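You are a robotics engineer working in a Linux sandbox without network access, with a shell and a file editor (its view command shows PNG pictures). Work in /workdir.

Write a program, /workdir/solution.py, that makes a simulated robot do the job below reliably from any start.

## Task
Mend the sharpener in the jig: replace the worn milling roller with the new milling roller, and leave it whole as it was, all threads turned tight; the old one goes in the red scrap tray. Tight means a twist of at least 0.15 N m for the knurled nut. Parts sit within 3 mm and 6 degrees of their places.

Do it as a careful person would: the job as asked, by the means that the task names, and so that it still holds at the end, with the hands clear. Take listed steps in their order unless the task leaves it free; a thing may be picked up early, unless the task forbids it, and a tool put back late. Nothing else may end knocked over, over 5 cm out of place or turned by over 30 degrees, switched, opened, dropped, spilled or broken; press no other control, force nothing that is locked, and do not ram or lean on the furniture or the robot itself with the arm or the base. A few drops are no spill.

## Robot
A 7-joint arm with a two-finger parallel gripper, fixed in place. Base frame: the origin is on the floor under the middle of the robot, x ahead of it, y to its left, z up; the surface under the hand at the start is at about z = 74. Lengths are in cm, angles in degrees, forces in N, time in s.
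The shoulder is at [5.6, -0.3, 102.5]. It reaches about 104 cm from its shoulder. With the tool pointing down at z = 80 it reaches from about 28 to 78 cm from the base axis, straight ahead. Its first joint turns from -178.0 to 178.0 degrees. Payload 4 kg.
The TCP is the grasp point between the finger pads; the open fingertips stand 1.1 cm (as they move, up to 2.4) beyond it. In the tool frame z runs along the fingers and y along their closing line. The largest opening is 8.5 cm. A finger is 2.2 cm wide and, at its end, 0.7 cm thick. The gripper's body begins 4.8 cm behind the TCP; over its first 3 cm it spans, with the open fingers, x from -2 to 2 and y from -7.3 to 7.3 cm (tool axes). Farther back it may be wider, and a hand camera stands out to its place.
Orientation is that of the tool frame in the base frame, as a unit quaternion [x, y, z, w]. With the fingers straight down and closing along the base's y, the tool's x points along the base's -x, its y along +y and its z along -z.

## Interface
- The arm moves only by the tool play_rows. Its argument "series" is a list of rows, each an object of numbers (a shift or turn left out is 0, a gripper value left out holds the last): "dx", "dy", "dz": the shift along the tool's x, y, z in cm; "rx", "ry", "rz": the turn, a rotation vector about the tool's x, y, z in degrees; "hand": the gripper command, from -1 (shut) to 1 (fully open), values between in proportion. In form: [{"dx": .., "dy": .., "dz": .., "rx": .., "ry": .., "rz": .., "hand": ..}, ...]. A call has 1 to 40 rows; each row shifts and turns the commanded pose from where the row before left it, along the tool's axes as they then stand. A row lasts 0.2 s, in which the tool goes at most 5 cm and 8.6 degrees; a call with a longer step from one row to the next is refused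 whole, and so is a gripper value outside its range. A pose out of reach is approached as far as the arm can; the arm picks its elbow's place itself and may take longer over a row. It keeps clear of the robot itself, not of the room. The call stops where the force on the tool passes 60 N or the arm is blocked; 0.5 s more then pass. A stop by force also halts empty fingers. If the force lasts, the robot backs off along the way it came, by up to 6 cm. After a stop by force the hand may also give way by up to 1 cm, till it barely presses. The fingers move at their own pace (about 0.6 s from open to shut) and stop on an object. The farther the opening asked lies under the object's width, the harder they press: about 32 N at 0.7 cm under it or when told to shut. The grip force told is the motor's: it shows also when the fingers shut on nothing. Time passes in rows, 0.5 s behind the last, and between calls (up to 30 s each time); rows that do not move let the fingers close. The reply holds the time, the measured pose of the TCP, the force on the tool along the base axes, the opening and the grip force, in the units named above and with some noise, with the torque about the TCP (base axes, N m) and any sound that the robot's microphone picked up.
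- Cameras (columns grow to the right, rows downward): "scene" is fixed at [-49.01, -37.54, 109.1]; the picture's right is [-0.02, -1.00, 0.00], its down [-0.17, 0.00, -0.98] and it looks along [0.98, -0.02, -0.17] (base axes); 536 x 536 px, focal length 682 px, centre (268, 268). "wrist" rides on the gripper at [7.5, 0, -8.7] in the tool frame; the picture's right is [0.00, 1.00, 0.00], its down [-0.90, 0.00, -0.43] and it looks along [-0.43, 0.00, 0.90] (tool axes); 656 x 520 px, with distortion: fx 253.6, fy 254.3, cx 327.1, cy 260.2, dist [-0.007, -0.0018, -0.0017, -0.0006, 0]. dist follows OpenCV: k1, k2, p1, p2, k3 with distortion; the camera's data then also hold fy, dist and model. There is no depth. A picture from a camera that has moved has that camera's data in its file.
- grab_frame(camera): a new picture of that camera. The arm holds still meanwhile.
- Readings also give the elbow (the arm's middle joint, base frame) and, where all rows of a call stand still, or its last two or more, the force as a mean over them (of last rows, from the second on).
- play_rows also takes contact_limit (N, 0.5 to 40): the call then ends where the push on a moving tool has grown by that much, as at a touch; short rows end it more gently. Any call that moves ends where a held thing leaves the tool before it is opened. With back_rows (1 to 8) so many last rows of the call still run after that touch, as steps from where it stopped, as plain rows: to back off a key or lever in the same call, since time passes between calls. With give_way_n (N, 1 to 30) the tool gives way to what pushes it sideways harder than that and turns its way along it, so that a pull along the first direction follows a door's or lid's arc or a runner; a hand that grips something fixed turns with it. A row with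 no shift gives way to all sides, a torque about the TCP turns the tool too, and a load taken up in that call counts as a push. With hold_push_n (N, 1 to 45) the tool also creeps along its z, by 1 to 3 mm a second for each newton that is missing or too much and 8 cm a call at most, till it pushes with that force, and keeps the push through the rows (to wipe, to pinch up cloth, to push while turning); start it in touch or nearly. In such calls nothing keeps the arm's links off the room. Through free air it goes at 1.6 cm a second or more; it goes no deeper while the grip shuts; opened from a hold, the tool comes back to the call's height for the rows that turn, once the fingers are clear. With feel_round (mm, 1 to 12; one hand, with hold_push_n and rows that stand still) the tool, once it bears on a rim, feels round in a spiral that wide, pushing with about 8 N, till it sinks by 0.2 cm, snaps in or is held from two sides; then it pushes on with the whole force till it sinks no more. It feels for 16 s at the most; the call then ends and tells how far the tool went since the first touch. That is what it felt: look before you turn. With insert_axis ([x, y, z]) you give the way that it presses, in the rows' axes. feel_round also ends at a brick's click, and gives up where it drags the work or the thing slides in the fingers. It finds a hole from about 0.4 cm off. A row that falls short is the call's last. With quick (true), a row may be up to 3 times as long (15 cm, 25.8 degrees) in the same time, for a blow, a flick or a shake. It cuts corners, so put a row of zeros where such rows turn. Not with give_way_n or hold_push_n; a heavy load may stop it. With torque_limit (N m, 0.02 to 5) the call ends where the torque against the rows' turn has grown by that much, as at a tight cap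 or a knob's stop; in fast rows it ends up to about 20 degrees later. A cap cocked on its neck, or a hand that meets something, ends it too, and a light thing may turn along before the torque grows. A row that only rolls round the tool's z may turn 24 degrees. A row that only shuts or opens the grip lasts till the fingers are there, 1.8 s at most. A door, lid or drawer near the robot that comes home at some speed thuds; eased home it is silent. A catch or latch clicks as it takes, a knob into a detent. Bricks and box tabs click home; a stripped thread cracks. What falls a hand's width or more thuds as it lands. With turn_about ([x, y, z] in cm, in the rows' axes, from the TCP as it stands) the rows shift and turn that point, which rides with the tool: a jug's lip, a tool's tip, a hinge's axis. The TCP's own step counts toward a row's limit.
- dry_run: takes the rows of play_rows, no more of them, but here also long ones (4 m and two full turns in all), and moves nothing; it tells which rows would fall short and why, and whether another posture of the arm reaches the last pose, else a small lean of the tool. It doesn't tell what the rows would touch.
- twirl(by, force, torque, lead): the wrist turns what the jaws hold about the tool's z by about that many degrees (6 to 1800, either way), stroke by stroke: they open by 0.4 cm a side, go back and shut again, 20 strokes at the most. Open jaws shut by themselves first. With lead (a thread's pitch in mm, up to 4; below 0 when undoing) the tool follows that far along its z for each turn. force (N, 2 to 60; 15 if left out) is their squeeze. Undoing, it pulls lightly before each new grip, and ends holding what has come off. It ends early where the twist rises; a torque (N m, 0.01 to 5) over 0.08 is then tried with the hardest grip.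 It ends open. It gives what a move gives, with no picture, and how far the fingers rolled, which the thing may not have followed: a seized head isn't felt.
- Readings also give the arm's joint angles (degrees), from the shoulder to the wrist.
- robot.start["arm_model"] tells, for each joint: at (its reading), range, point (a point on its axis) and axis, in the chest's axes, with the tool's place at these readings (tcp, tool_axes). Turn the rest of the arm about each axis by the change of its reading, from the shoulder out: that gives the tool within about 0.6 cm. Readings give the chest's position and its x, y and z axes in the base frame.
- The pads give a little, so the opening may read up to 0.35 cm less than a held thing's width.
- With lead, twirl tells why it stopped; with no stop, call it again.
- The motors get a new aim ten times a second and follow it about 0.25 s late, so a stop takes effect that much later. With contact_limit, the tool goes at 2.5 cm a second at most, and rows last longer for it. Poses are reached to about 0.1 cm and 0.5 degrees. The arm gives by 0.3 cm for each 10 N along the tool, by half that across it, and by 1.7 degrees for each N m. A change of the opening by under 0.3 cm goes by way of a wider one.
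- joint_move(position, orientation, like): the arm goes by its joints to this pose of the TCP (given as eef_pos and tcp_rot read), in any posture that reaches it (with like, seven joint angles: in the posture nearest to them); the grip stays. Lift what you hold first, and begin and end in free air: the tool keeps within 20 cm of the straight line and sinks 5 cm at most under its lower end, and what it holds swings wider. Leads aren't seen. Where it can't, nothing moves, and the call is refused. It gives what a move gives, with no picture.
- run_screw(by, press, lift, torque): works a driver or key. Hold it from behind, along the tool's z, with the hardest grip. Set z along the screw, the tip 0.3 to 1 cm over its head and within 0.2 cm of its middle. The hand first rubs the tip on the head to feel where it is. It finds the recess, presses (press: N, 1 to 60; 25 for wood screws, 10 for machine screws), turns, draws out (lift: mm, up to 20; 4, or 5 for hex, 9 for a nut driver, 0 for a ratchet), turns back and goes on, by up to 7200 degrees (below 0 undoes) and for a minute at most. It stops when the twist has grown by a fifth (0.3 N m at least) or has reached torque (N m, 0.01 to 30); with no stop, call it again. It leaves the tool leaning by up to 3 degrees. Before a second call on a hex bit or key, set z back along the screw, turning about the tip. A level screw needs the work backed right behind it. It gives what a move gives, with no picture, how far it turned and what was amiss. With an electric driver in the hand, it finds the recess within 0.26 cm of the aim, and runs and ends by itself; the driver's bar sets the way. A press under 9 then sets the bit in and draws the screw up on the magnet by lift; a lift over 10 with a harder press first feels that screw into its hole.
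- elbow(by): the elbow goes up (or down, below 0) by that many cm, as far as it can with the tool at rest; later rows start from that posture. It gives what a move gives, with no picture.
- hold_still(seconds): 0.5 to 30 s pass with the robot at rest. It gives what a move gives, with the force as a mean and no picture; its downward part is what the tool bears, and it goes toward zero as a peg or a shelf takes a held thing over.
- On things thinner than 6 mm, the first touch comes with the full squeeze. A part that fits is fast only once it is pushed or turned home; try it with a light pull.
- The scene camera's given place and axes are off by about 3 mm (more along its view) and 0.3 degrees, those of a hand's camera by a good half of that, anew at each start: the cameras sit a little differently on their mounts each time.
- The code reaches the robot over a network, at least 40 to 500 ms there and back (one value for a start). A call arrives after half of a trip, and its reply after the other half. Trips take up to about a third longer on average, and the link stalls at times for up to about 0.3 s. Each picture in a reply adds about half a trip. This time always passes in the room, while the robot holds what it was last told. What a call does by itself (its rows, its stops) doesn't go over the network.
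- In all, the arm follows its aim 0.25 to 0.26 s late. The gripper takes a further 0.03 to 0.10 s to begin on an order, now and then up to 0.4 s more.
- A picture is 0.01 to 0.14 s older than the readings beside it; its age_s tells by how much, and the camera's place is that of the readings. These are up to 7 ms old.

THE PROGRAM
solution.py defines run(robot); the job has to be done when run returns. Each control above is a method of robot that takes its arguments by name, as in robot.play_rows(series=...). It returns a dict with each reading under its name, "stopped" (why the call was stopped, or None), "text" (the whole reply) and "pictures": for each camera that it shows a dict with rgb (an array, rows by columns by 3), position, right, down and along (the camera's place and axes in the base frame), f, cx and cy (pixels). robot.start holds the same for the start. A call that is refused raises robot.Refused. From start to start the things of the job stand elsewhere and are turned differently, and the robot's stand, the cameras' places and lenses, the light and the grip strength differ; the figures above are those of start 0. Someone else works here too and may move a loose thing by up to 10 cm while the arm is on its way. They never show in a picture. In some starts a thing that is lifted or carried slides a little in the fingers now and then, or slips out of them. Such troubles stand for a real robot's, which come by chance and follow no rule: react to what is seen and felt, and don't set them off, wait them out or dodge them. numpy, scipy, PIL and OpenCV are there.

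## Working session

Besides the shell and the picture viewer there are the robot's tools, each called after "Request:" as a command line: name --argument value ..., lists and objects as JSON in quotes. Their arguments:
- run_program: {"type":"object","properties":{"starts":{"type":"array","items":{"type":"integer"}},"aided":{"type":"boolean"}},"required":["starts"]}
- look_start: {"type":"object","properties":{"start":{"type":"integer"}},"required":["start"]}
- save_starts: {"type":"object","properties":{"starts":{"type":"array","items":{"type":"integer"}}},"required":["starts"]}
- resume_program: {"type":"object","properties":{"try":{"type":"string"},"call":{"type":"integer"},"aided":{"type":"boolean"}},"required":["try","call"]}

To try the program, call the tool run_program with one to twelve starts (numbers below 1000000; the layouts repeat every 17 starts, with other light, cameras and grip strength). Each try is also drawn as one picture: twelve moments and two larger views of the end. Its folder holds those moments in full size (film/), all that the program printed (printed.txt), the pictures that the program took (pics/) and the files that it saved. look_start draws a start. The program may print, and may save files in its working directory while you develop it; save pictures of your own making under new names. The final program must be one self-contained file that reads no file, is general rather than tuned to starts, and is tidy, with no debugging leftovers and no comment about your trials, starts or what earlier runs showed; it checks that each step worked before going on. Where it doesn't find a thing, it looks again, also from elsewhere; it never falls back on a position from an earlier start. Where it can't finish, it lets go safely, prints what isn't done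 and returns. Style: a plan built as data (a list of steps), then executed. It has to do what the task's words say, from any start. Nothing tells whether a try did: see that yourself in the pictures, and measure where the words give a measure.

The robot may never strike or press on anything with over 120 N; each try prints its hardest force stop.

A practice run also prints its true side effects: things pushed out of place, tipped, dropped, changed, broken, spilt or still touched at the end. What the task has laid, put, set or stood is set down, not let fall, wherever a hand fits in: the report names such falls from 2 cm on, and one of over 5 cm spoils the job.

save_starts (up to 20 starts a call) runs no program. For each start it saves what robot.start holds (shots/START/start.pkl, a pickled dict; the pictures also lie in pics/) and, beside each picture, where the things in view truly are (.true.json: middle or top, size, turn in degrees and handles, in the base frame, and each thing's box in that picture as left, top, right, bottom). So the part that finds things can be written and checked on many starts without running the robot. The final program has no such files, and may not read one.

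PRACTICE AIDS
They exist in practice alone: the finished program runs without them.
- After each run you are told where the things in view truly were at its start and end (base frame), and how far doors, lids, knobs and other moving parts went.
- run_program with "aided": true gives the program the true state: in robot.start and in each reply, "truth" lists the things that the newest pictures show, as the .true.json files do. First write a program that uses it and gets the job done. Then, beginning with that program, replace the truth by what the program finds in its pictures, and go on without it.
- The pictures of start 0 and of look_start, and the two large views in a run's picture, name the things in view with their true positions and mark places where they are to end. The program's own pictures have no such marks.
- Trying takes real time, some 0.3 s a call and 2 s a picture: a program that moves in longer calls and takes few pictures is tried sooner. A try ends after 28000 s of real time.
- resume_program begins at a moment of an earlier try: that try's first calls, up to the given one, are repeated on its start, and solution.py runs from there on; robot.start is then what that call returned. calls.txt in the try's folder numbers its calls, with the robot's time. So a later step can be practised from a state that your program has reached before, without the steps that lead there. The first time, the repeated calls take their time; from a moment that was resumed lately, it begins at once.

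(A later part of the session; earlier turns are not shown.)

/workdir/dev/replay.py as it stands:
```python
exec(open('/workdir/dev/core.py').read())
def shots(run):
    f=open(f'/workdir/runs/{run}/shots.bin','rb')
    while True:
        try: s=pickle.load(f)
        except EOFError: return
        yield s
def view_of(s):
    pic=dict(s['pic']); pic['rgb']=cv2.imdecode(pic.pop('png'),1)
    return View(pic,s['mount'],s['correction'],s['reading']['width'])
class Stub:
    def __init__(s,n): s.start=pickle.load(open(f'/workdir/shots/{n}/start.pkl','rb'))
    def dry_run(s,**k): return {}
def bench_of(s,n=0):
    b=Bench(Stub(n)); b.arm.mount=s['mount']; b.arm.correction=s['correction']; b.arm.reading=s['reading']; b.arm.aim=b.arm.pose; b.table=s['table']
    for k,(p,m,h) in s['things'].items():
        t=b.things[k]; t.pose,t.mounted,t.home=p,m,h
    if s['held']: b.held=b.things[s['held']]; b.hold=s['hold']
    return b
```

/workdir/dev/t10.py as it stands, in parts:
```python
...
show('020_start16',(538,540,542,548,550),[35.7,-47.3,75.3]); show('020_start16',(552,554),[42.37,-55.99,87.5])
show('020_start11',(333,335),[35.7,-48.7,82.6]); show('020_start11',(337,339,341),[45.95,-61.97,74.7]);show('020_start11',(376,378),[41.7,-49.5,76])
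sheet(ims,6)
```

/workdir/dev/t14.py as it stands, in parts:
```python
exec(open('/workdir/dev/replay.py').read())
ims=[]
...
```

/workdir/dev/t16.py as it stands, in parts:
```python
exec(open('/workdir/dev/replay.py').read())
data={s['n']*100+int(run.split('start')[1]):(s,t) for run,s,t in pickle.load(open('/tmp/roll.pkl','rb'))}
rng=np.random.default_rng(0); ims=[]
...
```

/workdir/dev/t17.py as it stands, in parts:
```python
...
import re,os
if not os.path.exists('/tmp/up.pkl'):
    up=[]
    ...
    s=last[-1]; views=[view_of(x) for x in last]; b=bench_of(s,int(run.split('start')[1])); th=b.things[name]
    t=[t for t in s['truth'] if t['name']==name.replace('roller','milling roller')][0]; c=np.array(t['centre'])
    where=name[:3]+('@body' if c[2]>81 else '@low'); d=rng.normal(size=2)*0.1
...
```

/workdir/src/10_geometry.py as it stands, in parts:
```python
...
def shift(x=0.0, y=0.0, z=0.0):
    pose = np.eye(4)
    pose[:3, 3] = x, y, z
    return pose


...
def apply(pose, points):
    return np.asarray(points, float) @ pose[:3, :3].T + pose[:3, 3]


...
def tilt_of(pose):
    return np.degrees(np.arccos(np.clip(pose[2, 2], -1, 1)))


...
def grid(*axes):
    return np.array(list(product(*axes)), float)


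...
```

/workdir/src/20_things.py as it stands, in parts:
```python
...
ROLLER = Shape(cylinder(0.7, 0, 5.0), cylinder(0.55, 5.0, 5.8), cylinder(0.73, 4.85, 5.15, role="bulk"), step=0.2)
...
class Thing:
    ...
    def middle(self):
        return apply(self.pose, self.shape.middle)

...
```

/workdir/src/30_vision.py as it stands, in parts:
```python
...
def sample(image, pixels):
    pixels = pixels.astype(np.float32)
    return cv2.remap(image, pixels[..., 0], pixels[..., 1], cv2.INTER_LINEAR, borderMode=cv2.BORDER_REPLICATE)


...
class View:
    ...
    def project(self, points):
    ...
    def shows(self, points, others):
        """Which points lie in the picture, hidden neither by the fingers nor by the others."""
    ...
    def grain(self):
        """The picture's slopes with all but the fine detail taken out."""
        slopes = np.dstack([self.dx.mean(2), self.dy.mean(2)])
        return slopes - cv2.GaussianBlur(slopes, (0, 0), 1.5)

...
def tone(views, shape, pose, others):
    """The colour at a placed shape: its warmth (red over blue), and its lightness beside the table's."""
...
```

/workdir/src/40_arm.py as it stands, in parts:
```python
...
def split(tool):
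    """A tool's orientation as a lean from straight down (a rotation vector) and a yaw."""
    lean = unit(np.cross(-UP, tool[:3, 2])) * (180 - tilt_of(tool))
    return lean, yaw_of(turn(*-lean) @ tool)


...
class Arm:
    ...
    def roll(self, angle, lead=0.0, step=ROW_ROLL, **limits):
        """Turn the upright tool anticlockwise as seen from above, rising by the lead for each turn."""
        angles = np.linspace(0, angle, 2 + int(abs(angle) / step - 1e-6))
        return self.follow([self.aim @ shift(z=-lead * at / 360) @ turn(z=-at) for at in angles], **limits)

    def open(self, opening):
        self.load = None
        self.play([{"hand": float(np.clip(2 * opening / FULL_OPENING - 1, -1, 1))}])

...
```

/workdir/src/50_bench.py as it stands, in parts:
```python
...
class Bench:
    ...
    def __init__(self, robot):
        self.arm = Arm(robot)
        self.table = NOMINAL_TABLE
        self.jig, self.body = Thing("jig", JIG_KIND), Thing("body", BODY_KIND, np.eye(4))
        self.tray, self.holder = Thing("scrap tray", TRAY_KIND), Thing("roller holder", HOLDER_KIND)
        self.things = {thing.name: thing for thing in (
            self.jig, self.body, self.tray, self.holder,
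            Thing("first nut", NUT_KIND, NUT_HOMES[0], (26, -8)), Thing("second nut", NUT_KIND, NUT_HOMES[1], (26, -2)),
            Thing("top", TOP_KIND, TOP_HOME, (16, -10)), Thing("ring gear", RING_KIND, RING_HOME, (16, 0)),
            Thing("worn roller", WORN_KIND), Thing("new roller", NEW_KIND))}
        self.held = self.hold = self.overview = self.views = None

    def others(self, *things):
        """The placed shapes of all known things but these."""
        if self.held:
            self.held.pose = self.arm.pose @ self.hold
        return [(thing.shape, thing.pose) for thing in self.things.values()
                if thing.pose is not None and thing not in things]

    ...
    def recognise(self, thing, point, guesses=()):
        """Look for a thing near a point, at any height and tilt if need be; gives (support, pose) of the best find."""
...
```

View /tmp/a.png

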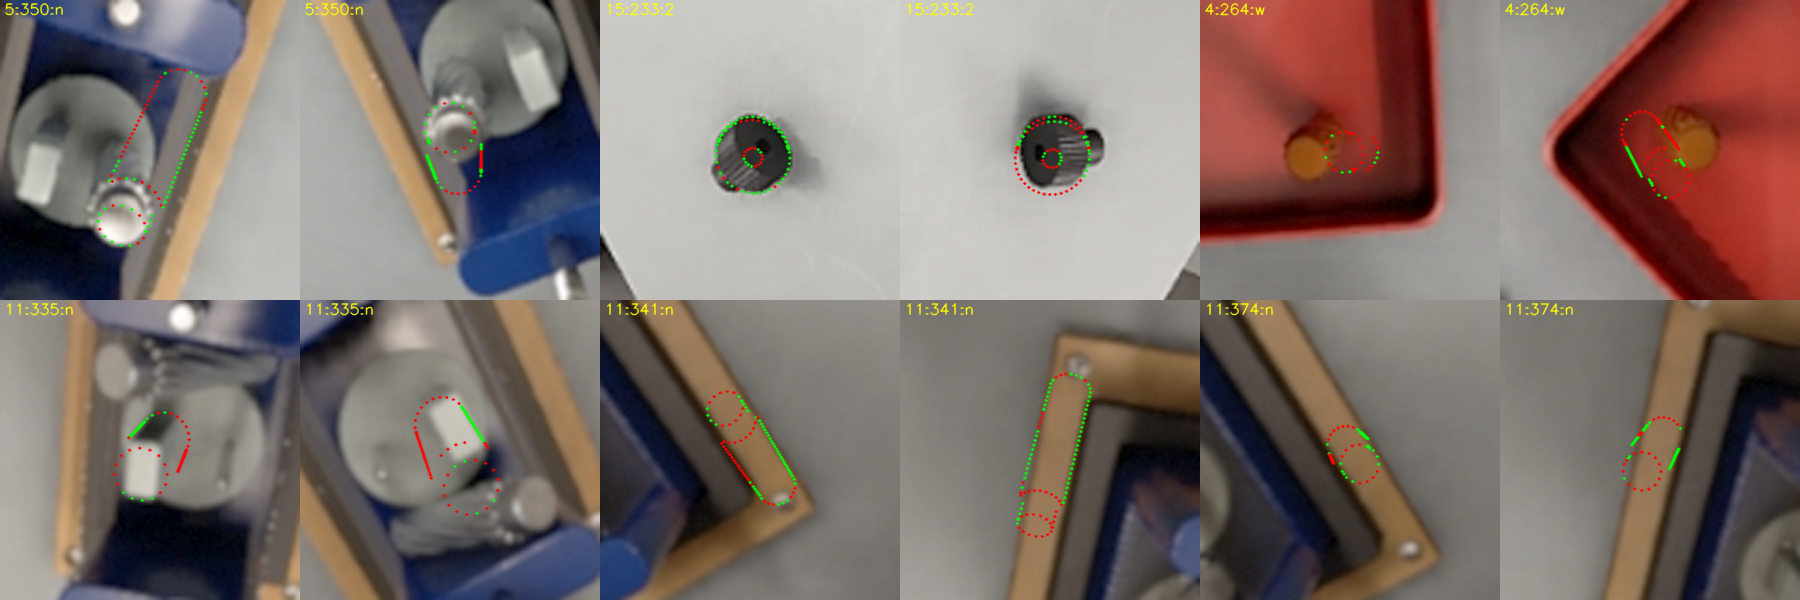

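```bash
cd /workdir; cat > dev/t18.py <<'E'
exec(open('/workdir/dev/replay.py').read())
up=pickle.load(open('/tmp/up.pkl','rb'))
data={s['n']*100+int(run.split('start')[1]):(s,t) for run,s,t in pickle.load(open('/tmp/roll.pkl','rb'))}
for st,ns in [(3,(381,383)),(3,(510,512)),(3,(561,563)),(15,(445,447)),(15,(496,498))]: up.append(('x_start%d'%st,[data[n*100+st][0] for n in ns],'new roller'))
S={s['n']:s for s in shots('020_start11') if s['n'] in (333,335,339,341,372,374,376,378)}
for ns in ((333,335),(339,341),(372,374),(376,378)): up.append(('x_start11',[S[n] for n in ns],'new roller'))
AX=grid([-0.25,0.25],[-0.25,0.25],np.arange(0.2,5,0.2)); out=[]
for run,last,name in up[int(sys.argv[1])::2]:
    s=last[-1]; views=[view_of(x) for x in last]; b=bench_of(s,int(run.split('start')[1])); th=b.things[name]; b.look_at=lambda p:views
    t=[t for t in s['truth'] if t['name']==name.replace('roller','milling roller')][0]; c=np.array(t['centre']); o=b.others(th)
    got=[]; old=b.rate; b.rate=lambda *a:(got.extend(old(*a)),[])[1]
    mid=(views[0].tool[:3,3]+3*views[0].tool[:3,0]+views[1].tool[:3,3]+3*views[1].tool[:3,0])/2
    b.recognise(th,mid,[shift(*c-[0,0,2.9])] if t['tilt']==0 else [])
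    for sc,p in got:
        if sc<0.38: continue
        true=np.linalg.norm(apply(p,ROLLER.middle)-c)<0.5 and abs(tilt_of(p)-t['tilt'])<6
        g=[]
        for v in views:
            P=apply(p,AX); P=P[v.shows(P,o)]
            if len(P): g.append(np.linalg.norm(sample(v.grain(),v.project(P)[None])[0],axis=1))
        g=np.concatenate(g) if g else np.zeros(1)
        out.append((name,true,round(c[2]),t['tilt'],sc,np.median(g),np.percentile(g,25),tone(views,ROLLER,p,o)[0],np.linalg.norm(apply(p,ROLLER.middle)-c),run,s['n']))
pickle.dump(out,open('/tmp/g%s.pkl'%sys.argv[1],'wb'))
E
(OMP_NUM_THREADS=1 python dev/t18.py 0 &  OMP_NUM_THREADS=1 python dev/t18.py 1; wait); python - <<'E'
import pickle,numpy as np
np.set_printoptions(suppress=True,precision=3,linewidth=200)
o=pickle.load(open('/tmp/g0.pkl','rb'))+pickle.load(open('/tmp/g1.pkl','rb'))
for name in ('new roller','worn roller'):
    for lab,f in (('true body',lambda r:r[1] and r[2]>81),('true low',lambda r:r[1] and r[2]<=81 and r[3]==0),('true lying',lambda r:r[1] and r[3]>0),('false near',lambda r:not r[1] and r[8]<1.5),('false far',lambda r:not r[1] and r[8]>=1.5),('false far>.5',lambda r:not r[1] and r[8]>=1.5 and r[4]>.5)):
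        a=np.array([r[4:8] for r in o if r[0]==name and f(r)])
        if len(a): print(name,lab,len(a),*['%s %s'%(k,np.percentile(a[:,i],[0,10,50,90,100])) for i,k in enumerate(('sup','med','q25','warm'))],sep='\n     ' if 0 else ' ')
E
```

```text
new roller true body 12 sup [0.501 0.518 0.642 0.705 0.727] med [0.029 0.033 0.045 0.063 0.073] q25 [0.014 0.016 0.02  0.031 0.031] warm [0.002 0.032 0.05  0.096 0.123]
new roller true low 20 sup [0.506 0.616 0.689 0.772 0.811] med [0.022 0.023 0.042 0.053 0.064] q25 [0.012 0.013 0.019 0.028 0.036] warm [0.141 0.147 0.178 0.209 0.216]
new roller true lying 27 sup [0.402 0.428 0.585 0.653 0.657] med [0.061 0.062 0.079 0.108 0.119] q25 [0.033 0.037 0.045 0.056 0.066] warm [0.033 0.041 0.046 0.054 0.058]
new roller false near 24 sup [0.386 0.415 0.502 0.681 0.704] med [0.018 0.024 0.042 0.083 0.107] q25 [0.009 0.013 0.021 0.046 0.058] warm [0.027 0.044 0.145 0.225 0.247]
new roller false far 80 sup [0.381 0.39  0.439 0.529 0.626] med [0.003 0.008 0.022 0.056 0.084] q25 [0.002 0.003 0.011 0.029 0.051] warm [-0.324  0.023  0.112  0.366  0.407]
new roller false far>.5 22 sup [0.5   0.504 0.517 0.564 0.626] med [0.007 0.009 0.02  0.065 0.074] q25 [0.003 0.003 0.012 0.036 0.051] warm [0.021 0.03  0.129 0.373 0.377]
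worn roller true body 34 sup [0.685 0.702 0.78  0.863 0.879] med [0.018 0.019 0.021 0.031 0.033] q25 [0.01  0.01  0.012 0.018 0.019] warm [0.643 0.657 0.682 0.697 0.76 ]
worn roller true low 50 sup [0.572 0.606 0.695 0.769 0.837] med [0.014 0.017 0.023 0.027 0.028] q25 [0.007 0.01  0.012 0.018 0.019] warm [0.789 0.8   0.823 0.849 0.888]
worn roller false near 30 sup [0.397 0.407 0.515 0.597 0.633] med [0.007 0.008 0.017 0.025 0.041] q25 [0.003 0.004 0.008 0.014 0.019] warm [0.302 0.367 0.615 0.787 0.806]
worn roller false far 39 sup [0.38  0.382 0.406 0.444 0.481] med [0.004 0.004 0.014 0.018 0.023] q25 [0.002 0.002 0.007 0.012 0.014] warm [0.312 0.507 0.651 0.774 0.785]
```

```bash
cd /workdir; cat > dev/t19.py <<'E'
exec(open('/workdir/dev/replay.py').read())
NAMES={'first nut':'knurled nut','second nut':'knurled nut','top':'sharpener top','ring gear':'ring gear','worn roller':'worn milling roller','new roller':'new milling roller','scrap tray':'scrap tray','roller holder':'roller holder'}
runs=['020_start%d'%k for k in (1,3,4,5,6,7,10,11,13,14,15,16)]+['019_start%d'%k for k in (0,2,8,9,12)]
out=[]
for run in runs[int(sys.argv[1])::2]:
    prev=None
    for s in shots(run):
        if s['cam']!='wrist' or s['held']: continue
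        pair=prev is not None and s['n']-prev['n']==2 and abs(s['reading']['eef_pos'][2]-94)<0.5 and abs(prev['reading']['eef_pos'][2]-94)<0.5
        if pair and s['things']['roller holder'][0] is not None:
            views=[view_of(prev),view_of(s)]; b=bench_of(s,int(run.split('start')[1]))
            mid=(views[0].tool[:3,3]+3*views[0].tool[:3,0]+views[1].tool[:3,3]+3*views[1].tool[:3,0])/2
            for name,tn in NAMES.items():
                th=b.things[name]
                if th.pose is None or np.linalg.norm((th.middle-mid)[:2])>8 or not any(t['name']==tn and np.linalg.norm((th.middle-t.get('centre',np.zeros(3)))[:2])<0.4 and abs(th.middle[2]-t['centre'][2])<1 for t in s['truth']): continue
                o=b.others(th); cols=[]
                for v in views:
                    P=apply(th.pose,th.shape.core); P=P[v.shows(P,o)]
                    if len(P)>10: cols.append(sample(v.colour,v.project(P)[None])[0]/np.median(v.colour[:330:4,::4],axis=(0,1)))
                if not cols: continue
                r,g,bl=np.vstack(cols).T
                out.append((tn,th.middle[2]>80,*tone(views,th.shape,th.pose,o),np.median((r-bl)/(r+bl+0.05)),np.median(g)))
        prev=s
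pickle.dump(out,open('/tmp/g%s.pkl'%sys.argv[1],'wb'))
E
(OMP_NUM_THREADS=1 python dev/t19.py 0 &  OMP_NUM_THREADS=1 python dev/t19.py 1; wait); python - <<'E'
import pickle,numpy as np
np.set_printoptions(suppress=True,precision=2,linewidth=200)
o=pickle.load(open('/tmp/g0.pkl','rb'))+pickle.load(open('/tmp/g1.pkl','rb'))
for key in sorted({r[:2] for r in o}):
    a=np.array([r[2:] for r in o if r[:2]==key]); print(key[0][:12],int(key[1]),len(a),*['%s %s'%(k,np.nanpercentile(a[:,i],[0,5,50,95,100])) for i,k in enumerate(('W','L','w','l'))])
E
```

```text
knurled nut 0 123 W [0.02 0.04 0.07 0.18 0.2 ] L [0.12 0.23 0.35 0.49 0.85] w [-0.01  0.03  0.06  0.12  0.14] l [0.13 0.25 0.37 0.58 0.9 ]
knurled nut 1 121 W [0.04 0.07 0.15 0.25 0.25] L [0.04 0.06 0.16 0.39 0.43] w [0.04 0.05 0.09 0.15 0.17] l [0.04 0.07 0.2  0.47 0.54]
new milling  0 58 W [0.03 0.05 0.17 0.34 0.39] L [0.47 0.52 0.78 0.88 0.96] w [-0.27 -0.15 -0.02  0.25  0.26] l [0.61 0.63 1.12 1.6  2.26]
new milling  1 145 W [-0.11 -0.08  0.04  0.12  0.14] L [0.08 0.16 0.36 0.59 0.9 ] w [-0.14 -0.11 -0.01  0.02  0.04] l [0.1  0.18 0.42 0.7  0.99]
ring gear 0 40 W [-0.03 -0.03  0.04  0.08  0.08] L [0.81 0.82 0.87 0.93 0.94] w [-0.09 -0.06 -0.01 -0.01 -0.01] l [0.87 0.87 0.98 1.41 2.02]
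ring gear 1 46 W [-0.03 -0.02  0.01  0.08  0.09] L [0.7  0.7  0.76 0.81 0.84] w [-0.04 -0.04 -0.03 -0.01 -0.01] l [0.75 0.85 0.91 0.95 0.97]
roller holde 0 57 W [0.34 0.35 0.38 0.42 0.45] L [0.8  0.82 0.96 1.03 1.04] w [-0.01  0.05  0.25  0.34  0.34] l [1.03 1.06 1.37 2.08 2.63]
scrap tray 0 73 W [0.48 0.5  0.58 0.71 0.72] L [0.09 0.13 0.23 0.3  0.35] w [0.42 0.48 0.56 0.68 0.71] l [0.1  0.15 0.26 0.36 0.46]
sharpener to 0 28 W [-0.    0.    0.04  0.11  0.12] L [1.1  1.15 1.32 1.39 1.39] w [-0.06 -0.05  0.01  0.02  0.03] l [1.25 1.33 1.44 1.55 1.63]
sharpener to 1 160 W [0.01 0.02 0.08 0.15 0.15] L [0.8  0.92 1.14 1.24 1.29] w [-0.06 -0.03  0.02  0.04  0.05] l [0.88 1.03 1.32 1.45 1.52]
worn milling 0 56 W [0.79 0.8  0.83 0.85 0.86] L [0.15 0.18 0.23 0.28 0.32] w [0.79 0.8  0.82 0.84 0.84] l [0.17 0.21 0.28 0.33 0.36]
worn milling 1 15 W [0.64 0.64 0.69 0.76 0.77] L [0.15 0.16 0.22 0.24 0.24] w [0.63 0.64 0.67 0.73 0.74] l [0.18 0.19 0.25 0.28 0.28]
```

```bash
cd /workdir; ls; ls src dev; wc -l src/*.py; cat src/00_head.py src/10_geometry.py src/20_things.py
```

```text
__pycache__
dev
pics
runs
shots
solution.py
src
start0
dev:
build.sh
core.py
d1.py
d2.py
dims.py
e1.py
e2.py
lg.sh
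lib0.py
mont.py
pp.sh
replay.py
resume.py
stress.py
sub.py
t1.py
t10.py
t11.py
t12.py
t13.py
t14.py
t15.py
t16.py
t17.py
t18.py
t19.py
t2.py
t3.py
t4.py
t5.py
t6.py
t7.py
t8.py
t9.py
trace.py

src:
00_head.py
10_geometry.py
20_things.py
30_vision.py
40_arm.py
50_bench.py
55_handling.py
60_steps.py
   24 src/00_head.py
  195 src/10_geometry.py
  118 src/20_things.py
  255 src/30_vision.py
  188 src/40_arm.py
  227 src/50_bench.py
  287 src/55_handling.py
  272 src/60_steps.py
 1566 total
"""Replace the worn milling roller of the sharpener that stands in the jig.

Every thing is described by a few prisms. Their edges are fitted to the wrist camera's pictures,
on the table as well as between the fingers. The job is the list PLAN; each of its steps looks
where its part is, brings it to its goal and checks the result. A step that goes wrong starts
over from whatever is then seen.

Lengths are in cm and angles in degrees; a pose is a 4 x 4 matrix in the base frame.
"""
from collections import namedtuple
from functools import lru_cache
from itertools import islice, product

import cv2
import numpy as np
from scipy import ndimage
from scipy.spatial.transform import Rotation

UP = np.array([0.0, 0.0, 1.0])


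class Trouble(Exception):
    """A step went wrong in a way that a fresh attempt may cure."""


# ---------------------------------------------------------------------------------------------
# Poses and shapes
# ---------------------------------------------------------------------------------------------

def shift(x=0.0, y=0.0, z=0.0):
    pose = np.eye(4)
    pose[:3, 3] = x, y, z
    return pose


def turn(x=0.0, y=0.0, z=0.0):
    """The pose that turns by a rotation vector."""
    pose = np.eye(4)
    pose[:3, :3] = cv2.Rodrigues(np.radians([x, y, z]).astype(float))[0]
    return pose


def nudge(step):
    return shift(*step[:3]) @ turn(*step[3:6])


def inverse(pose):
    return np.linalg.inv(pose)


def apply(pose, points):
    return np.asarray(points, float) @ pose[:3, :3].T + pose[:3, 3]


def placed(pose, position):
    """The same orientation at another position."""
    pose = pose.copy()
    pose[:3, 3] = position
    return pose


def raised(pose, height):
    return shift(z=height) @ pose


def pivoted(pose, frame, step):
    """The pose after a motion that is given in another frame."""
    return frame @ nudge(step) @ inverse(frame) @ pose


def rotation_of(pose):
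    return Rotation.from_matrix(pose[:3, :3]).as_rotvec(degrees=True)


def heading(vector):
    return np.degrees(np.arctan2(vector[1], vector[0]))


def yaw_of(pose):
    return heading(pose[:3, 0])


def tilt_of(pose):
    return np.degrees(np.arccos(np.clip(pose[2, 2], -1, 1)))


def wrap(angle, period=360.0):
    return (angle + period / 2) % period - period / 2


def within(pose, goal, distance, angle):
    error = inverse(goal) @ pose
    return np.linalg.norm(error[:3, 3]) < distance and np.linalg.norm(rotation_of(error)) < angle


def apart(one, other):
    """Level distance between two poses."""
    return np.linalg.norm(one[:2, 3] - other[:2, 3])


def unit(vectors):
    return vectors / np.maximum(np.linalg.norm(vectors, axis=-1, keepdims=True), 1e-9)


def grid(*axes):
    return np.array(list(product(*axes)), float)


def around(extent, step):
    """Evenly spaced values on both sides of 0."""
    return step * np.arange(-round(extent / step), round(extent / step) + 1)


# An upright prism over a rectangle with half sides a, b and corner radius r, centred at x, y.
# A "solid" shows edges and fills room, a "shell" only shows edges, a "bulk" only fills room, and
# a "hole" shows its rims and takes room away.
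Prism = namedtuple("Prism", "a b r z0 z1 x y role", defaults=(0.0, 0.0, "solid"))


def cylinder(r, z0, z1, x=0.0, y=0.0, role="solid"):
    return Prism(r, r, r, z0, z1, x, y, role)


def outline(prism, step):
    """Points round a prism's base, and the outward normals there."""
    points, normals = [], []
    arc = int(np.clip(round(prism.r * 1.6 / step), 4, 12)) if prism.r > 0.1 else 0
    a, b = prism.a - prism.r, prism.b - prism.r
    corners = np.array([[a, b], [-a, b], [-a, -b], [a, -b], [a, b]])
    for k in range(4):
        side = round(np.linalg.norm(corners[k + 1] - corners[k]) / step)
        angles = np.r_[(np.arange(arc) + 0.5) / max(arc, 1), np.ones(side)]
        share = np.r_[np.zeros(arc), (np.arange(side) + 0.5) / max(side, 1)]
        normal = np.c_[np.cos((k + angles) * np.pi / 2), np.sin((k + angles) * np.pi / 2)]
        points.append(corners[k] + np.outer(share, corners[k + 1] - corners[k]) + prism.r * normal)
        normals.append(normal)
    return np.vstack(points) + [prism.x, prism.y], np.vstack(normals)


class Shape:
    """A rigid thing made of prisms, in its own frame."""

    def __init__(self, *prisms, step=0.3):
        self.prisms, self.step = prisms, step
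        self.outlines = [outline(prism, step) for prism in prisms]
        self.sizes = np.array([(prism._replace(z1=99) if prism.role == "hole" else prism)[:7] for prism in prisms])
        self.filled = np.array([prism.role in ("solid", "bulk") for prism in prisms])
        self.hollow = np.array([prism.role == "hole" for prism in prisms])
        self.skin = np.vstack([
            np.c_[points, np.full(len(points), z)]
            for prism, (points, _) in zip(prisms, self.outlines) if prism.role != "hole"
            for z in np.linspace(prism.z0, prism.z1, 2 + int((prism.z1 - prism.z0) / 2 / step))])
        self.middle = (self.skin.min(0) + self.skin.max(0)) / 2
        self.core = self.middle + 0.85 * (self.skin - self.middle)
        self.radius = np.linalg.norm(self.skin - self.middle, axis=1).max()

    def distance(self, points):
        """Signed distance of points from the shape."""
        a, b, r, z0, z1, x, y = self.sizes.T
        u = np.abs(points[..., 0, None] - x) - (a - r)
        v = np.abs(points[..., 1, None] - y) - (b - r)
        side = np.hypot(np.maximum(u, 0), np.maximum(v, 0)) + np.minimum(np.maximum(u, v), 0) - r
        end = np.maximum(z0 - points[..., 2, None], points[..., 2, None] - z1)
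        outside = np.hypot(np.maximum(side, 0), np.maximum(end, 0))
        each = outside + np.minimum(np.maximum(side, end), 0)
        return np.maximum(each[..., self.filled].min(-1), -each[..., self.hollow].min(-1, initial=np.inf))

    def hides(self, points, eye):
        """Which points the shape hides from the eye."""
        rays = unit(eye - points)
        nearest = np.einsum("ij,ij->i", self.middle - points, rays)
        miss = np.linalg.norm(points + nearest[:, None] * rays - self.middle, axis=1)
        travel = np.maximum(nearest - self.radius, 0.08)
        end = np.minimum(nearest + self.radius, np.linalg.norm(eye - points, axis=1))
        hidden = np.zeros(len(points), bool)
        going = np.flatnonzero((miss < self.radius) & (travel < end))
        while len(going):
            gap = self.distance(points[going] + travel[going, None] * rays[going])
            hidden[going] = gap < -0.012
            travel[going] += np.maximum(gap, 0.12)
            going = going[~hidden[going] & (travel[going] < end[going])]
        return hidden

    def edges(self, eye):
        """Points on the edges that show from the eye, and the tangents there."""
        found = []
        for prism, (points, normals) in zip(self.prisms, self.outlines):
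            if prism.role == "bulk":
                continue
            facing = np.einsum("ij,ij->i", normals, eye[:2] - points) > 0
            tangents = np.c_[-normals[:, 1], normals[:, 0], np.zeros(len(points))]
            for z, in_view in ((prism.z1, eye[2] > prism.z1), (prism.z0, eye[2] < prism.z0)):
                shown = in_view | (facing & (prism.role != "hole"))
                found.append((np.c_[points, np.full(len(points), z)][shown], tangents[shown]))
            if prism.role != "hole":
                count = max(2, round((prism.z1 - prism.z0) / self.step))
                heights = prism.z0 + (np.arange(count) + 0.5) / count * (prism.z1 - prism.z0)
                for k in np.flatnonzero(facing != np.roll(facing, 1)):
                    graze = np.tile((points[k] + points[k - 1]) / 2, (count, 1))
                    found.append((np.c_[graze, heights], np.tile(UP, (count, 1))))
        points, tangents = (np.vstack(part) for part in zip(*found))
        shown = ~self.hides(points, eye)
        return points[shown], tangents[shown]


def bottom(shape, pose):
    return apply(pose, shape.skin)[:, 2].min()


def gap_between(shape, pose, others):
    """The least distance of a shape from other (shape, pose) pairs; below 0 where they overlap."""
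    skin, gap = apply(pose, shape.skin), 5.0
    for other, at in others:
        local = apply(inverse(at), skin)
        local = local[np.linalg.norm(local - other.middle, axis=1) < other.radius + gap]
        if len(local):
            theirs = apply(inverse(pose) @ at, other.skin)
            gap = min(gap, other.distance(local).min(), shape.distance(theirs).min())
    return gap


# ---------------------------------------------------------------------------------------------
# The things of the job, and the hand
# ---------------------------------------------------------------------------------------------

STUD_X, STUD_TOP = 4.0, 14.2
PIN_Y, PIN_TOP = 1.1, 10.8
STUD_HOLES = [(-STUD_X, 0.0), (STUD_X, 0.0)]

JIG = Shape(Prism(7.8, 5.2, 0, 0, 0.8), Prism(6.0, 3.9, 0.3, 0.8, 2.8), step=0.4)
BODY = Shape(Prism(4.8, 2.7, 0.8, 0.9, 6.0, role="bulk"), cylinder(2.0, 6.0, 6.7),
             *[Prism(0.8, 2.7, 0.8, 2.8, 10.9, x) for x, _ in STUD_HOLES],
             *[cylinder(0.28, 10.9, STUD_TOP, x) for x, _ in STUD_HOLES],
             *[Prism(3.2, 0.1, 0, 10.7, 10.9, 0, y, "bulk") for y in (-2.5, 2.5)])
RING = Shape(Prism(4.9, 2.9, 0.8, 0, 0.8), cylinder(1.9, 0, 0.8, role="hole"),
             *[cylinder(0.33, 0, 0.8, x, role="hole") for x, _ in STUD_HOLES])
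TOP = Shape(Prism(4.9, 2.9, 0.8, 0, 1.4), cylinder(1.38, 1.4, 2.6), cylinder(0.78, 0, 2.6, role="hole"),
            *[cylinder(0.33, 0, 1.4, x, role="hole") for x, _ in STUD_HOLES])
NUT = Shape(cylinder(0.68, 0, 1.25), cylinder(1.28, 1.25, 2.4), cylinder(0.32, 0, 2.4, role="hole"), step=0.2)
ROLLER = Shape(cylinder(0.7, 0, 5.0), cylinder(0.55, 5.0, 5.8), cylinder(0.73, 4.85, 5.15, role="bulk"), step=0.2)
HOLDER = Shape(Prism(3.0, 3.0, 0, 0, 1.4), cylinder(0.17, 1.4, 3.2, role="bulk"))
TRAY = Shape(Prism(6.5, 5.0, 0.9, 0.5, 2.7, role="shell"), Prism(6.2, 4.7, 0.7, 0.4, 2.7, role="hole"),
             Prism(6.2, 4.7, 0.7, 0, 0.4, role="bulk"),
             *[Prism(0.14, 4.3, 0, 0, 2.7, x, 0, "bulk") for x in (-6.35, 6.35)],
             *[Prism(5.8, 0.14, 0, 0, 2.7, 0, y, "bulk") for y in (-4.85, 4.85)], step=0.4)

ROLLER_RIMS = np.array([0, 4.27, 5.05, 5.8])     # its foot, both ends of its pinion, and its cap
CARRIER, BOSS_TOP, HOLDER_SEAT, TRAY_FLOOR, TRAY_INSIDE = 6.7, 2.6, 1.4, 0.4, (6.8, 5.3)
RING_HOME, TOP_HOME = shift(z=10.9), shift(z=11.7)
ROLLER_HOMES = [shift(0, y, CARRIER) for y in (-PIN_Y, PIN_Y)]
NUT_HOMES = [shift(x, y, 13.1) for x, y in STUD_HOLES]
PITCH, THREAD_LENGTH = 0.1, 0.6
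SHARPENER = Shape(*[prism._replace(x=prism.x + at[0, 3], z0=prism.z0 + at[2, 3], z1=prism.z1 + at[2, 3])
                    for shape, at in [(JIG, np.eye(4)), (TOP, TOP_HOME), *[(NUT, at) for at in NUT_HOMES]]
                    for prism in shape.prisms], Prism(4.8, 2.7, 0.8, 0.9, 11.7, role="bulk"), step=0.4)

# Where the fingers take a part: its width there, the height of the grip on a standing and on a
# lying part, how far the tips reach past it, and the shifts along the part that are worth trying.
Grip = namedtuple("Grip", "width height waist bite shifts")

# period: the turn after which it looks the same (0 if round); rests: the tilts at which it comes
# to rest; warmth, lightness: the ranges of its colour; proof: the support that its edges must find.
Kind = namedtuple("Kind", "shape period rests warmth lightness proof grip", defaults=(None,))

GREY, ANY = (-0.3, 0.25), (0.0, 2.0)
SHARPENER_KIND = Kind(SHARPENER, 180, (0,), (-1, 1), ANY, 0.52)
JIG_KIND, BODY_KIND = SHARPENER_KIND._replace(shape=JIG), SHARPENER_KIND._replace(shape=BODY)
TRAY_KIND = Kind(TRAY, 180, (0,), (0.35, 1), ANY, 0.5)
HOLDER_KIND = Kind(HOLDER, 90, (0,), (0.2, 0.7), ANY, 0.5)
NUT_KIND = Kind(NUT, 0, (0, 65, 90, 180), GREY, (0, 0.65), 0.45, Grip(2.55, 1.85, 1.8, 0.5, (0,)))
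TOP_KIND = Kind(TOP, 180, (0, 90, 180), GREY, (0.4, 2), 0.5, Grip(5.8, 0.7, 0.7, 0.52, (0, -1.5, 1.5, -3, 3)))
RING_KIND = Kind(RING, 180, (0,), GREY, (0.25, 2), 0.5, Grip(5.8, 0.4, 0.4, 0.28, (0, -1.5, 1.5, -3, 3)))
WORN_KIND = Kind(ROLLER, 0, (0, 90), (0.3, 1), ANY, 0.4, Grip(1.38, 5.0, 3.4, 0.6, (0,)))
NEW_KIND = WORN_KIND._replace(warmth=(-0.4, 0.55))


class Thing:
    """A thing of the job, and where it was last seen.

    Its home is its pose on the sharpener's body; its stand is where it best waits on the table:
    so far beside the jig, away from the tray, and so far ahead of it.
    """

    def __init__(self, name, kind, home=None, stand=(10, -11)):
        self.name, self.kind, self.shape, self.home, self.stand = name, kind, kind.shape, home, stand
        self.pose = None
        self.mounted = False

    @property
    def middle(self):
        return apply(self.pose, self.shape.middle)

    def seen_at(self, pose):
        self.pose = pose if self.pose is None else likest(self.kind, pose, self.pose)


def orientations(kind, tilts):
    """Orientations that cover all the ways in which a thing can lie at these tilts."""
    fine = np.degrees(0.8 / kind.shape.radius)
    spins = np.arange(0, kind.period, fine) if kind.period else [0]
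    for tilt in tilts:
        count = max(1, round(360 * np.sin(np.radians(tilt)) / max(fine, 25 if kind.period else 0)))
        for bearing, spin in product(np.arange(count) * 360 / count, spins):
            yield turn(z=bearing) @ turn(y=tilt) @ turn(z=spin - bearing)


def likest(kind, pose, former):
    """Of the poses in which a thing looks the same, the one nearest to a former pose; a round thing gets a level y."""
    if not kind.period:
        return placed(turn(z=heading(pose[:3, 2])) @ turn(y=tilt_of(pose)), pose[:3, 3])
    return pose @ turn(z=kind.period * round(yaw_of(inverse(pose) @ former) / kind.period))


def resting(shape, orientation, point):
    """The pose in which a shape's middle is over a point and its lowest spot is level with it."""
    middle = apply(orientation, shape.middle)
    return shift(*point - [middle[0], middle[1], bottom(shape, orientation)]) @ orientation


FULL_OPENING = 8.5
WRIST = Shape(cylinder(4.3, -31, -7.3), Prism(1.5, 2.0, 0, -10.8, -6.6, -3.9),
              Prism(1.9, 1.7, 0, -10.5, -6.8, 7.5), Prism(2.4, 5.0, 0, -14.6, -11.5, 5.5), step=1.0)


def fingertip(opening):
    """How far the fingertips stand beyond the TCP; they swing forward as they close."""
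    return np.sqrt(5.71 ** 2 - (opening / 2 - 0.54) ** 2) - 3.24


@lru_cache(maxsize=32)
def fingers(opening):
    """Pads, links and palm in the tool frame."""
    tip, half = fingertip(opening), opening / 2
    return Shape(Prism(2.0, 5.5 + 0.22 * opening, 0, -8.0, -4.8),
                 *[Prism(1.1, 0.37, 0, tip - 3.8, tip, 0, side * (half + 0.37)) for side in (-1, 1)],
                 *[Prism(1.5, 0.7, 0, tip - 5.0, tip - 3.0, 0, side * (half + 1.2)) for side in (-1, 1)],
                 *[Prism(2.0, 2.1, 0, -4.8, tip - 4.0, 0, side * (0.7 * half + 2.3)) for side in (-1, 1)], step=0.5)
```

```bash
cd /workdir; cat src/30_vision.py
```

```text
# ---------------------------------------------------------------------------------------------
# Seeing
# ---------------------------------------------------------------------------------------------

FAINTEST_EDGE = 0.015
DIRECTIONS = 8
MOUNT_SPREAD, FIXED = (0.2, 0.2, 0.3, 0.25, 0.25, 0.25), (1e-4,) * 6
REACHES = (6, 4, 2.5, 1.5)     # pixels within which edges are sought, round by round

# Placed shapes that move as one, the frame that they move in, and how far they may be off in it.
Group = namedtuple("Group", "members frame spread")


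def camera_pose(picture):
    left, _, right = np.linalg.svd(np.array([picture["right"], picture["down"], picture["along"]]).T)
    pose = shift(*picture["position"])
    pose[:3, :3] = left @ right
    return pose


def sample(image, pixels):
    pixels = pixels.astype(np.float32)
    return cv2.remap(image, pixels[..., 0], pixels[..., 1], cv2.INTER_LINEAR, borderMode=cv2.BORDER_REPLICATE)


def edge_strength(dx, dy, nx, ny):
    """How much more the colour changes across a line with this normal than along it."""
    return np.sqrt(np.mean((dx * nx + dy * ny) ** 2, -1)) - np.sqrt(np.mean((dx * ny - dy * nx) ** 2, -1))


class View:
    """A picture of the wrist camera, with the places of camera and fingers."""

    def __init__(self, picture, mount, correction, opening):
        self.picture = picture
        self.tool = camera_pose(picture) @ inverse(mount)
        self.camera = camera_pose(picture) @ correction
        self.fingers = fingers(opening)
        self.colour = cv2.GaussianBlur(picture["rgb"].astype(np.float32), (0, 0), 0.7)
        level = cv2.GaussianBlur(self.colour.mean(2), (0, 0), 3)[..., None] + 30
        self.dx = cv2.Sobel(self.colour, -1, 1, 0, scale=1 / 8) / level
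        self.dy = cv2.Sobel(self.colour, -1, 0, 1, scale=1 / 8) / level
        self.size = np.array(self.colour.shape[1::-1])
        self.areas = None

    def project(self, points):
        local = apply(inverse(self.camera), points)
        depth = np.maximum(local[..., 2], 0.5)
        x, y = np.clip(local[..., 0] / depth, -3, 3), np.clip(local[..., 1] / depth, -3, 3)
        lens, square = self.picture, x * x + y * y
        k1, k2, p1, p2, _ = lens.get("dist", np.zeros(5))
        gain = 1 + square * (k1 + k2 * square) + 2 * p1 * y + 2 * p2 * x
        return np.stack([lens["f"] * (x * gain + p2 * square) + lens["cx"],
                         lens.get("fy", lens["f"]) * (y * gain + p1 * square) + lens["cy"]], -1)

    def scale_at(self, point):
        """Pixels for each cm."""
        return self.picture["f"] / np.linalg.norm(point - self.camera[:3, 3])

    def shows(self, points, others):
        """Which points lie in the picture, hidden neither by the fingers nor by the others."""
        pixels = self.project(points)
        shown = np.all((pixels > 4) & (pixels < self.size - 5), axis=1)
        for shape, pose in [(self.fingers, self.tool), *others]:
            back = inverse(pose)
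            shown[shown] = ~shape.hides(apply(back, points[shown]), apply(back, self.camera[:3, 3]))
        return shown

    def edges(self, shape, pose, others=None):
        """Points on a placed shape's edges and their normals in the picture; with others, those that show."""
        points, tangents = shape.edges(apply(inverse(pose), self.camera[:3, 3]))
        points, tangents = apply(pose, points), tangents @ pose[:3, :3].T
        along = self.project(points + 0.05 * tangents) - self.project(points)
        shown = np.linalg.norm(along, axis=1) > 0.04
        if others is not None:
            shown &= self.shows(points, others)
        return points[shown], unit(along[shown, ::-1] * [1, -1])

    def match(self, points, normals, reach):
        """How many pixels along its normal the picture's edge lies from each point; nan for none."""
        if not len(points):
            return np.zeros(0)
        steps = np.arange(-reach - 0.5, reach + 0.6, 0.5)
        pixels = self.project(points)[:, None] + steps[:, None] * normals[:, None]
        nx, ny = normals.T[:, :, None, None]
        dx, dy = sample(self.dx, pixels), sample(self.dy, pixels)
        slope = np.sqrt(np.mean((dx * nx + dy * ny) ** 2, -1))
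        before, here, after = slope[:, :-2], slope[:, 1:-1], slope[:, 2:]
        strength = edge_strength(dx, dy, nx, ny)[:, 1:-1]
        peaks = (here >= before) & (here > after) & (strength > FAINTEST_EDGE)
        merit = peaks * np.sqrt(np.abs(strength)) / (1 + (steps[1:-1] / reach) ** 2)
        best = np.arange(len(points)), merit.argmax(1)
        bend = np.minimum(before[best] - 2 * here[best] + after[best], -1e-9)
        offsets = steps[1:-1][best[1]] + 0.25 * (before[best] - after[best]) / bend
        return np.where(peaks[best], offsets, np.nan)

    def edge_maps(self, others, slack):
        """For each direction, how near each pixel is to an edge that the others don't account for."""
        unknown = np.ones(self.size[::-1], np.uint8)
        for prism, (points, _) in zip(self.fingers.prisms, self.fingers.outlines):
            corners = np.vstack([np.c_[points, np.full(len(points), z)] for z in (prism.z0, prism.z1)])
            cv2.fillConvexPoly(unknown, cv2.convexHull(self.project(apply(self.tool, corners)).astype(np.int32)), 0)
        for index, other in enumerate(others):
            points, normals = self.edges(*other, without(others, index))
            for pixel, along in zip(self.project(points), 2.5 * normals[:, ::-1] * [1, -1]):
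                cv2.line(unknown, np.rint(pixel - along).astype(int), np.rint(pixel + along).astype(int), 0, 2)
        unknown[[0, -1]] = unknown[:, [0, -1]] = 0
        disc = cv2.getStructuringElement(cv2.MORPH_ELLIPSE, (2 * slack + 1,) * 2)
        maps = []
        for angle in np.arange(DIRECTIONS) * np.pi / DIRECTIONS:
            strength = edge_strength(self.dx, self.dy, np.float32(np.cos(angle)), np.float32(np.sin(angle)))
            strength = np.clip(strength / FAINTEST_EDGE - 0.6, 0, None)
            maps.append(cv2.dilate(unknown * strength / (1 + strength), disc))
        return maps - 0.7 * np.mean(maps, 0)

    def plain_areas(self, points):
        """For each point, the number of the edgeless area of the picture in which it lies; 0 on an edge."""
        if self.areas is None:
            self.areas = ndimage.label(np.hypot(self.dx, self.dy).max(2) < 3 * FAINTEST_EDGE)[0]
        columns, rows = np.clip(np.rint(self.project(points)), 0, self.size - 1).astype(int).T
        return self.areas[rows, columns]

    def grain(self):
        """The picture's slopes with all but the fine detail taken out."""
        slopes = np.dstack([self.dx.mean(2), self.dy.mean(2)])
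        return slopes - cv2.GaussianBlur(slopes, (0, 0), 1.5)

    def levers(self, frame, points, normals):
        """Pixels that the points move along their normals for each of a frame's six small motions."""
        here = self.project(points)
        pull = np.stack([np.sum((self.project(points + 0.01 * axis) - here) * normals, 1) / 0.01
                         for axis in frame[:3, :3].T], 1)
        return np.c_[pull, np.radians(np.cross(apply(inverse(frame), points), pull))]


def without(items, index):
    return items[:index] + items[index + 1:]


def best_first(rated):
    return sorted(rated, key=lambda pair: -pair[0])


def fit(views, groups, others, reaches=REACHES, mount_spread=FIXED):
    """Move groups, and the camera on its mount, till the edges lie on those of the pictures.

    Returns each group's motion and the camera's; the views keep the latter.
    """
    spread = np.concatenate([group.spread for group in groups] + [mount_spread])
    state = np.zeros(len(spread))
    cameras = [view.camera for view in views]
    motions = [np.eye(4)] * len(groups)
    owners = [k for k, group in enumerate(groups) for _ in group.members]
    for reach in reaches:
        members = [(shape, motion @ pose) for group, motion in zip(groups, motions) for shape, pose in group.members]
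        levers, offsets = [], []
        for view, (index, k) in product(views, enumerate(owners)):
            points, normals = view.edges(*members[index], without(members, index) + others)
            found = view.match(points, normals, reach)
            points, normals = points[np.isfinite(found)], normals[np.isfinite(found)]
            lever = np.zeros((len(points), len(state)))
            lever[:, 6 * k:6 * k + 6] = view.levers(groups[k].frame @ shift(*state[6 * k:6 * k + 3]), points, normals)
            lever[:, -6:] = -view.levers(view.camera, points, normals)
            levers.append(lever)
            offsets.append(found[np.isfinite(found)])
        levers, offsets = np.vstack(levers), np.concatenate(offsets)
        step = np.zeros(len(state))
        for width in np.geomspace(reach, max(reach / 4, 0.4), 8):
            weighted = levers.T / (1 + ((offsets - levers @ step) / width) ** 2)
            step = np.linalg.solve(weighted @ levers + np.diag(spread ** -2.0), weighted @ offsets - state / spread ** 2)
        state += step
        motions = [group.frame @ nudge(state[6 * k:]) @ inverse(group.frame) for k, group in enumerate(groups)]
        for view, camera in zip(views, cameras):
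            view.camera = camera @ nudge(state[-6:])
    return motions, nudge(state[-6:])


def fitted(views, shape, pose, frame, spread, others, reaches=REACHES):
    """The pose of a single shape, fitted to the pictures."""
    return fit(views, [Group([(shape, pose)], frame, spread)], others, reaches)[0][0] @ pose


def support(views, shape, pose, others):
    """The share of a placed shape's visible edges that the pictures bear out."""
    found = np.concatenate([view.match(*view.edges(shape, pose, others), 1.5) for view in views])
    found = np.nan_to_num(found, nan=9.0)
    return np.sum(1 / (1 + found ** 4)) / max(len(found), 20 * len(views))


def tone(views, shape, pose, others):
    """The colour at a placed shape: its warmth (red over blue), and its lightness beside the table's."""
    colours = []
    for view in views:
        points = apply(pose, shape.core)
        points = points[view.shows(points, others)]
        if len(points):
            colours.append(sample(view.colour, view.project(points)[None])[0] / np.percentile(view.colour, 80))
    if not colours:
        return np.nan, np.nan
    red, green, blue = np.vstack(colours).T
    return np.median((red - blue) / (red + blue + 0.05)), np.median(green)


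def lying_roller(views, pose):
    """A lying roller's pose put right: its flutes tell it from its shadow, and its rims tell its ends apart."""
    def flutes(at):
        points = apply(at, ROLLER.core[::3])
        return sum(np.sqrt(np.linalg.norm(sample(grain, view.project(points)[None]), axis=2)).mean() for view, grain in grains)

    def rims(at):
        total = 0
        for view, grain in grains:
            arc = np.radians(heading(apply(inverse(at), view.camera[:3, 3])) + around(50, 5))
            points = apply(at, [np.c_[0.62 * np.cos(arc), 0.62 * np.sin(arc), np.full(len(arc), z)] for z in ROLLER_RIMS])
            pixels = view.project(points)
            along = unit(view.project(points + 0.05 * at[:3, 2]) - pixels)
            total += np.sqrt(np.abs(np.sum(sample(grain, pixels) * along, 2)).mean(1)).sum()
        return total

    grains, middle = [(view, view.grain()) for view in views], shift(*ROLLER.middle)
    for step in (0.6, 0.25, 0.1):
        frame = shift(*apply(pose, ROLLER.middle))
        pose = max((pivoted(pose, frame, (x, y, 0, 0, 0, 10 * yaw)) for x, y, yaw in grid(*[around(2 * step, step)] * 3)), key=flutes)
    return max((pose @ middle @ shift(z=slide) @ turn(y=flip) @ inverse(middle)
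                for slide, flip in product(around(0.5, 0.05), (0, 180))), key=rims)


def scan(views, shape, turns, centres, shifts, others):
    """For each orientation and each centre, where a shape best rests near it; the likeliest poses first."""
    maps = [view.edge_maps(others, max(1, round(0.25 * view.scale_at(np.mean(centres, 0))))) for view in views]
    rated = []
    for orientation, centre in product(list(turns), centres):
        pose, scores = resting(shape, orientation, centre), 0
        for view, edge_map in zip(views, maps):
            points, normals = view.edges(shape, pose)
            some = slice(None, None, 1 + len(points) // 80)
            columns, rows = np.clip(np.rint(view.project(points[some] + shifts[:, None])), 0, view.size - 1).astype(int).T
            directions = np.rint(np.arctan2(normals[some, 1], normals[some, 0]) / np.pi * DIRECTIONS).astype(int)
            scores = scores + edge_map[directions[:, None] % DIRECTIONS, rows, columns].mean(0)
        rated.append((scores.max(), shift(*shifts[scores.argmax()]) @ pose))
    return [pose for _, pose in best_first(rated)]


def red_spot(picture, height):
    """Where the largest red patch of a picture lies at a height, or None."""
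    red, green, blue = cv2.GaussianBlur(picture["rgb"], (0, 0), 1).astype(float).transpose(2, 0, 1)
    labels, count = ndimage.label(red > 2.4 * np.maximum(green, blue) + 15)
    if count == 0:
        return None
    row, column = np.argwhere(labels == 1 + np.bincount(labels.ravel())[1:].argmax()).mean(0)
    camera = camera_pose(picture)
    ray = camera[:3, :3] @ [column - picture["cx"], row - picture["cy"], picture["f"]]
    return camera[:3, 3] + ray * (height - camera[2, 3]) / ray[2] if ray[2] < 0 else None
```

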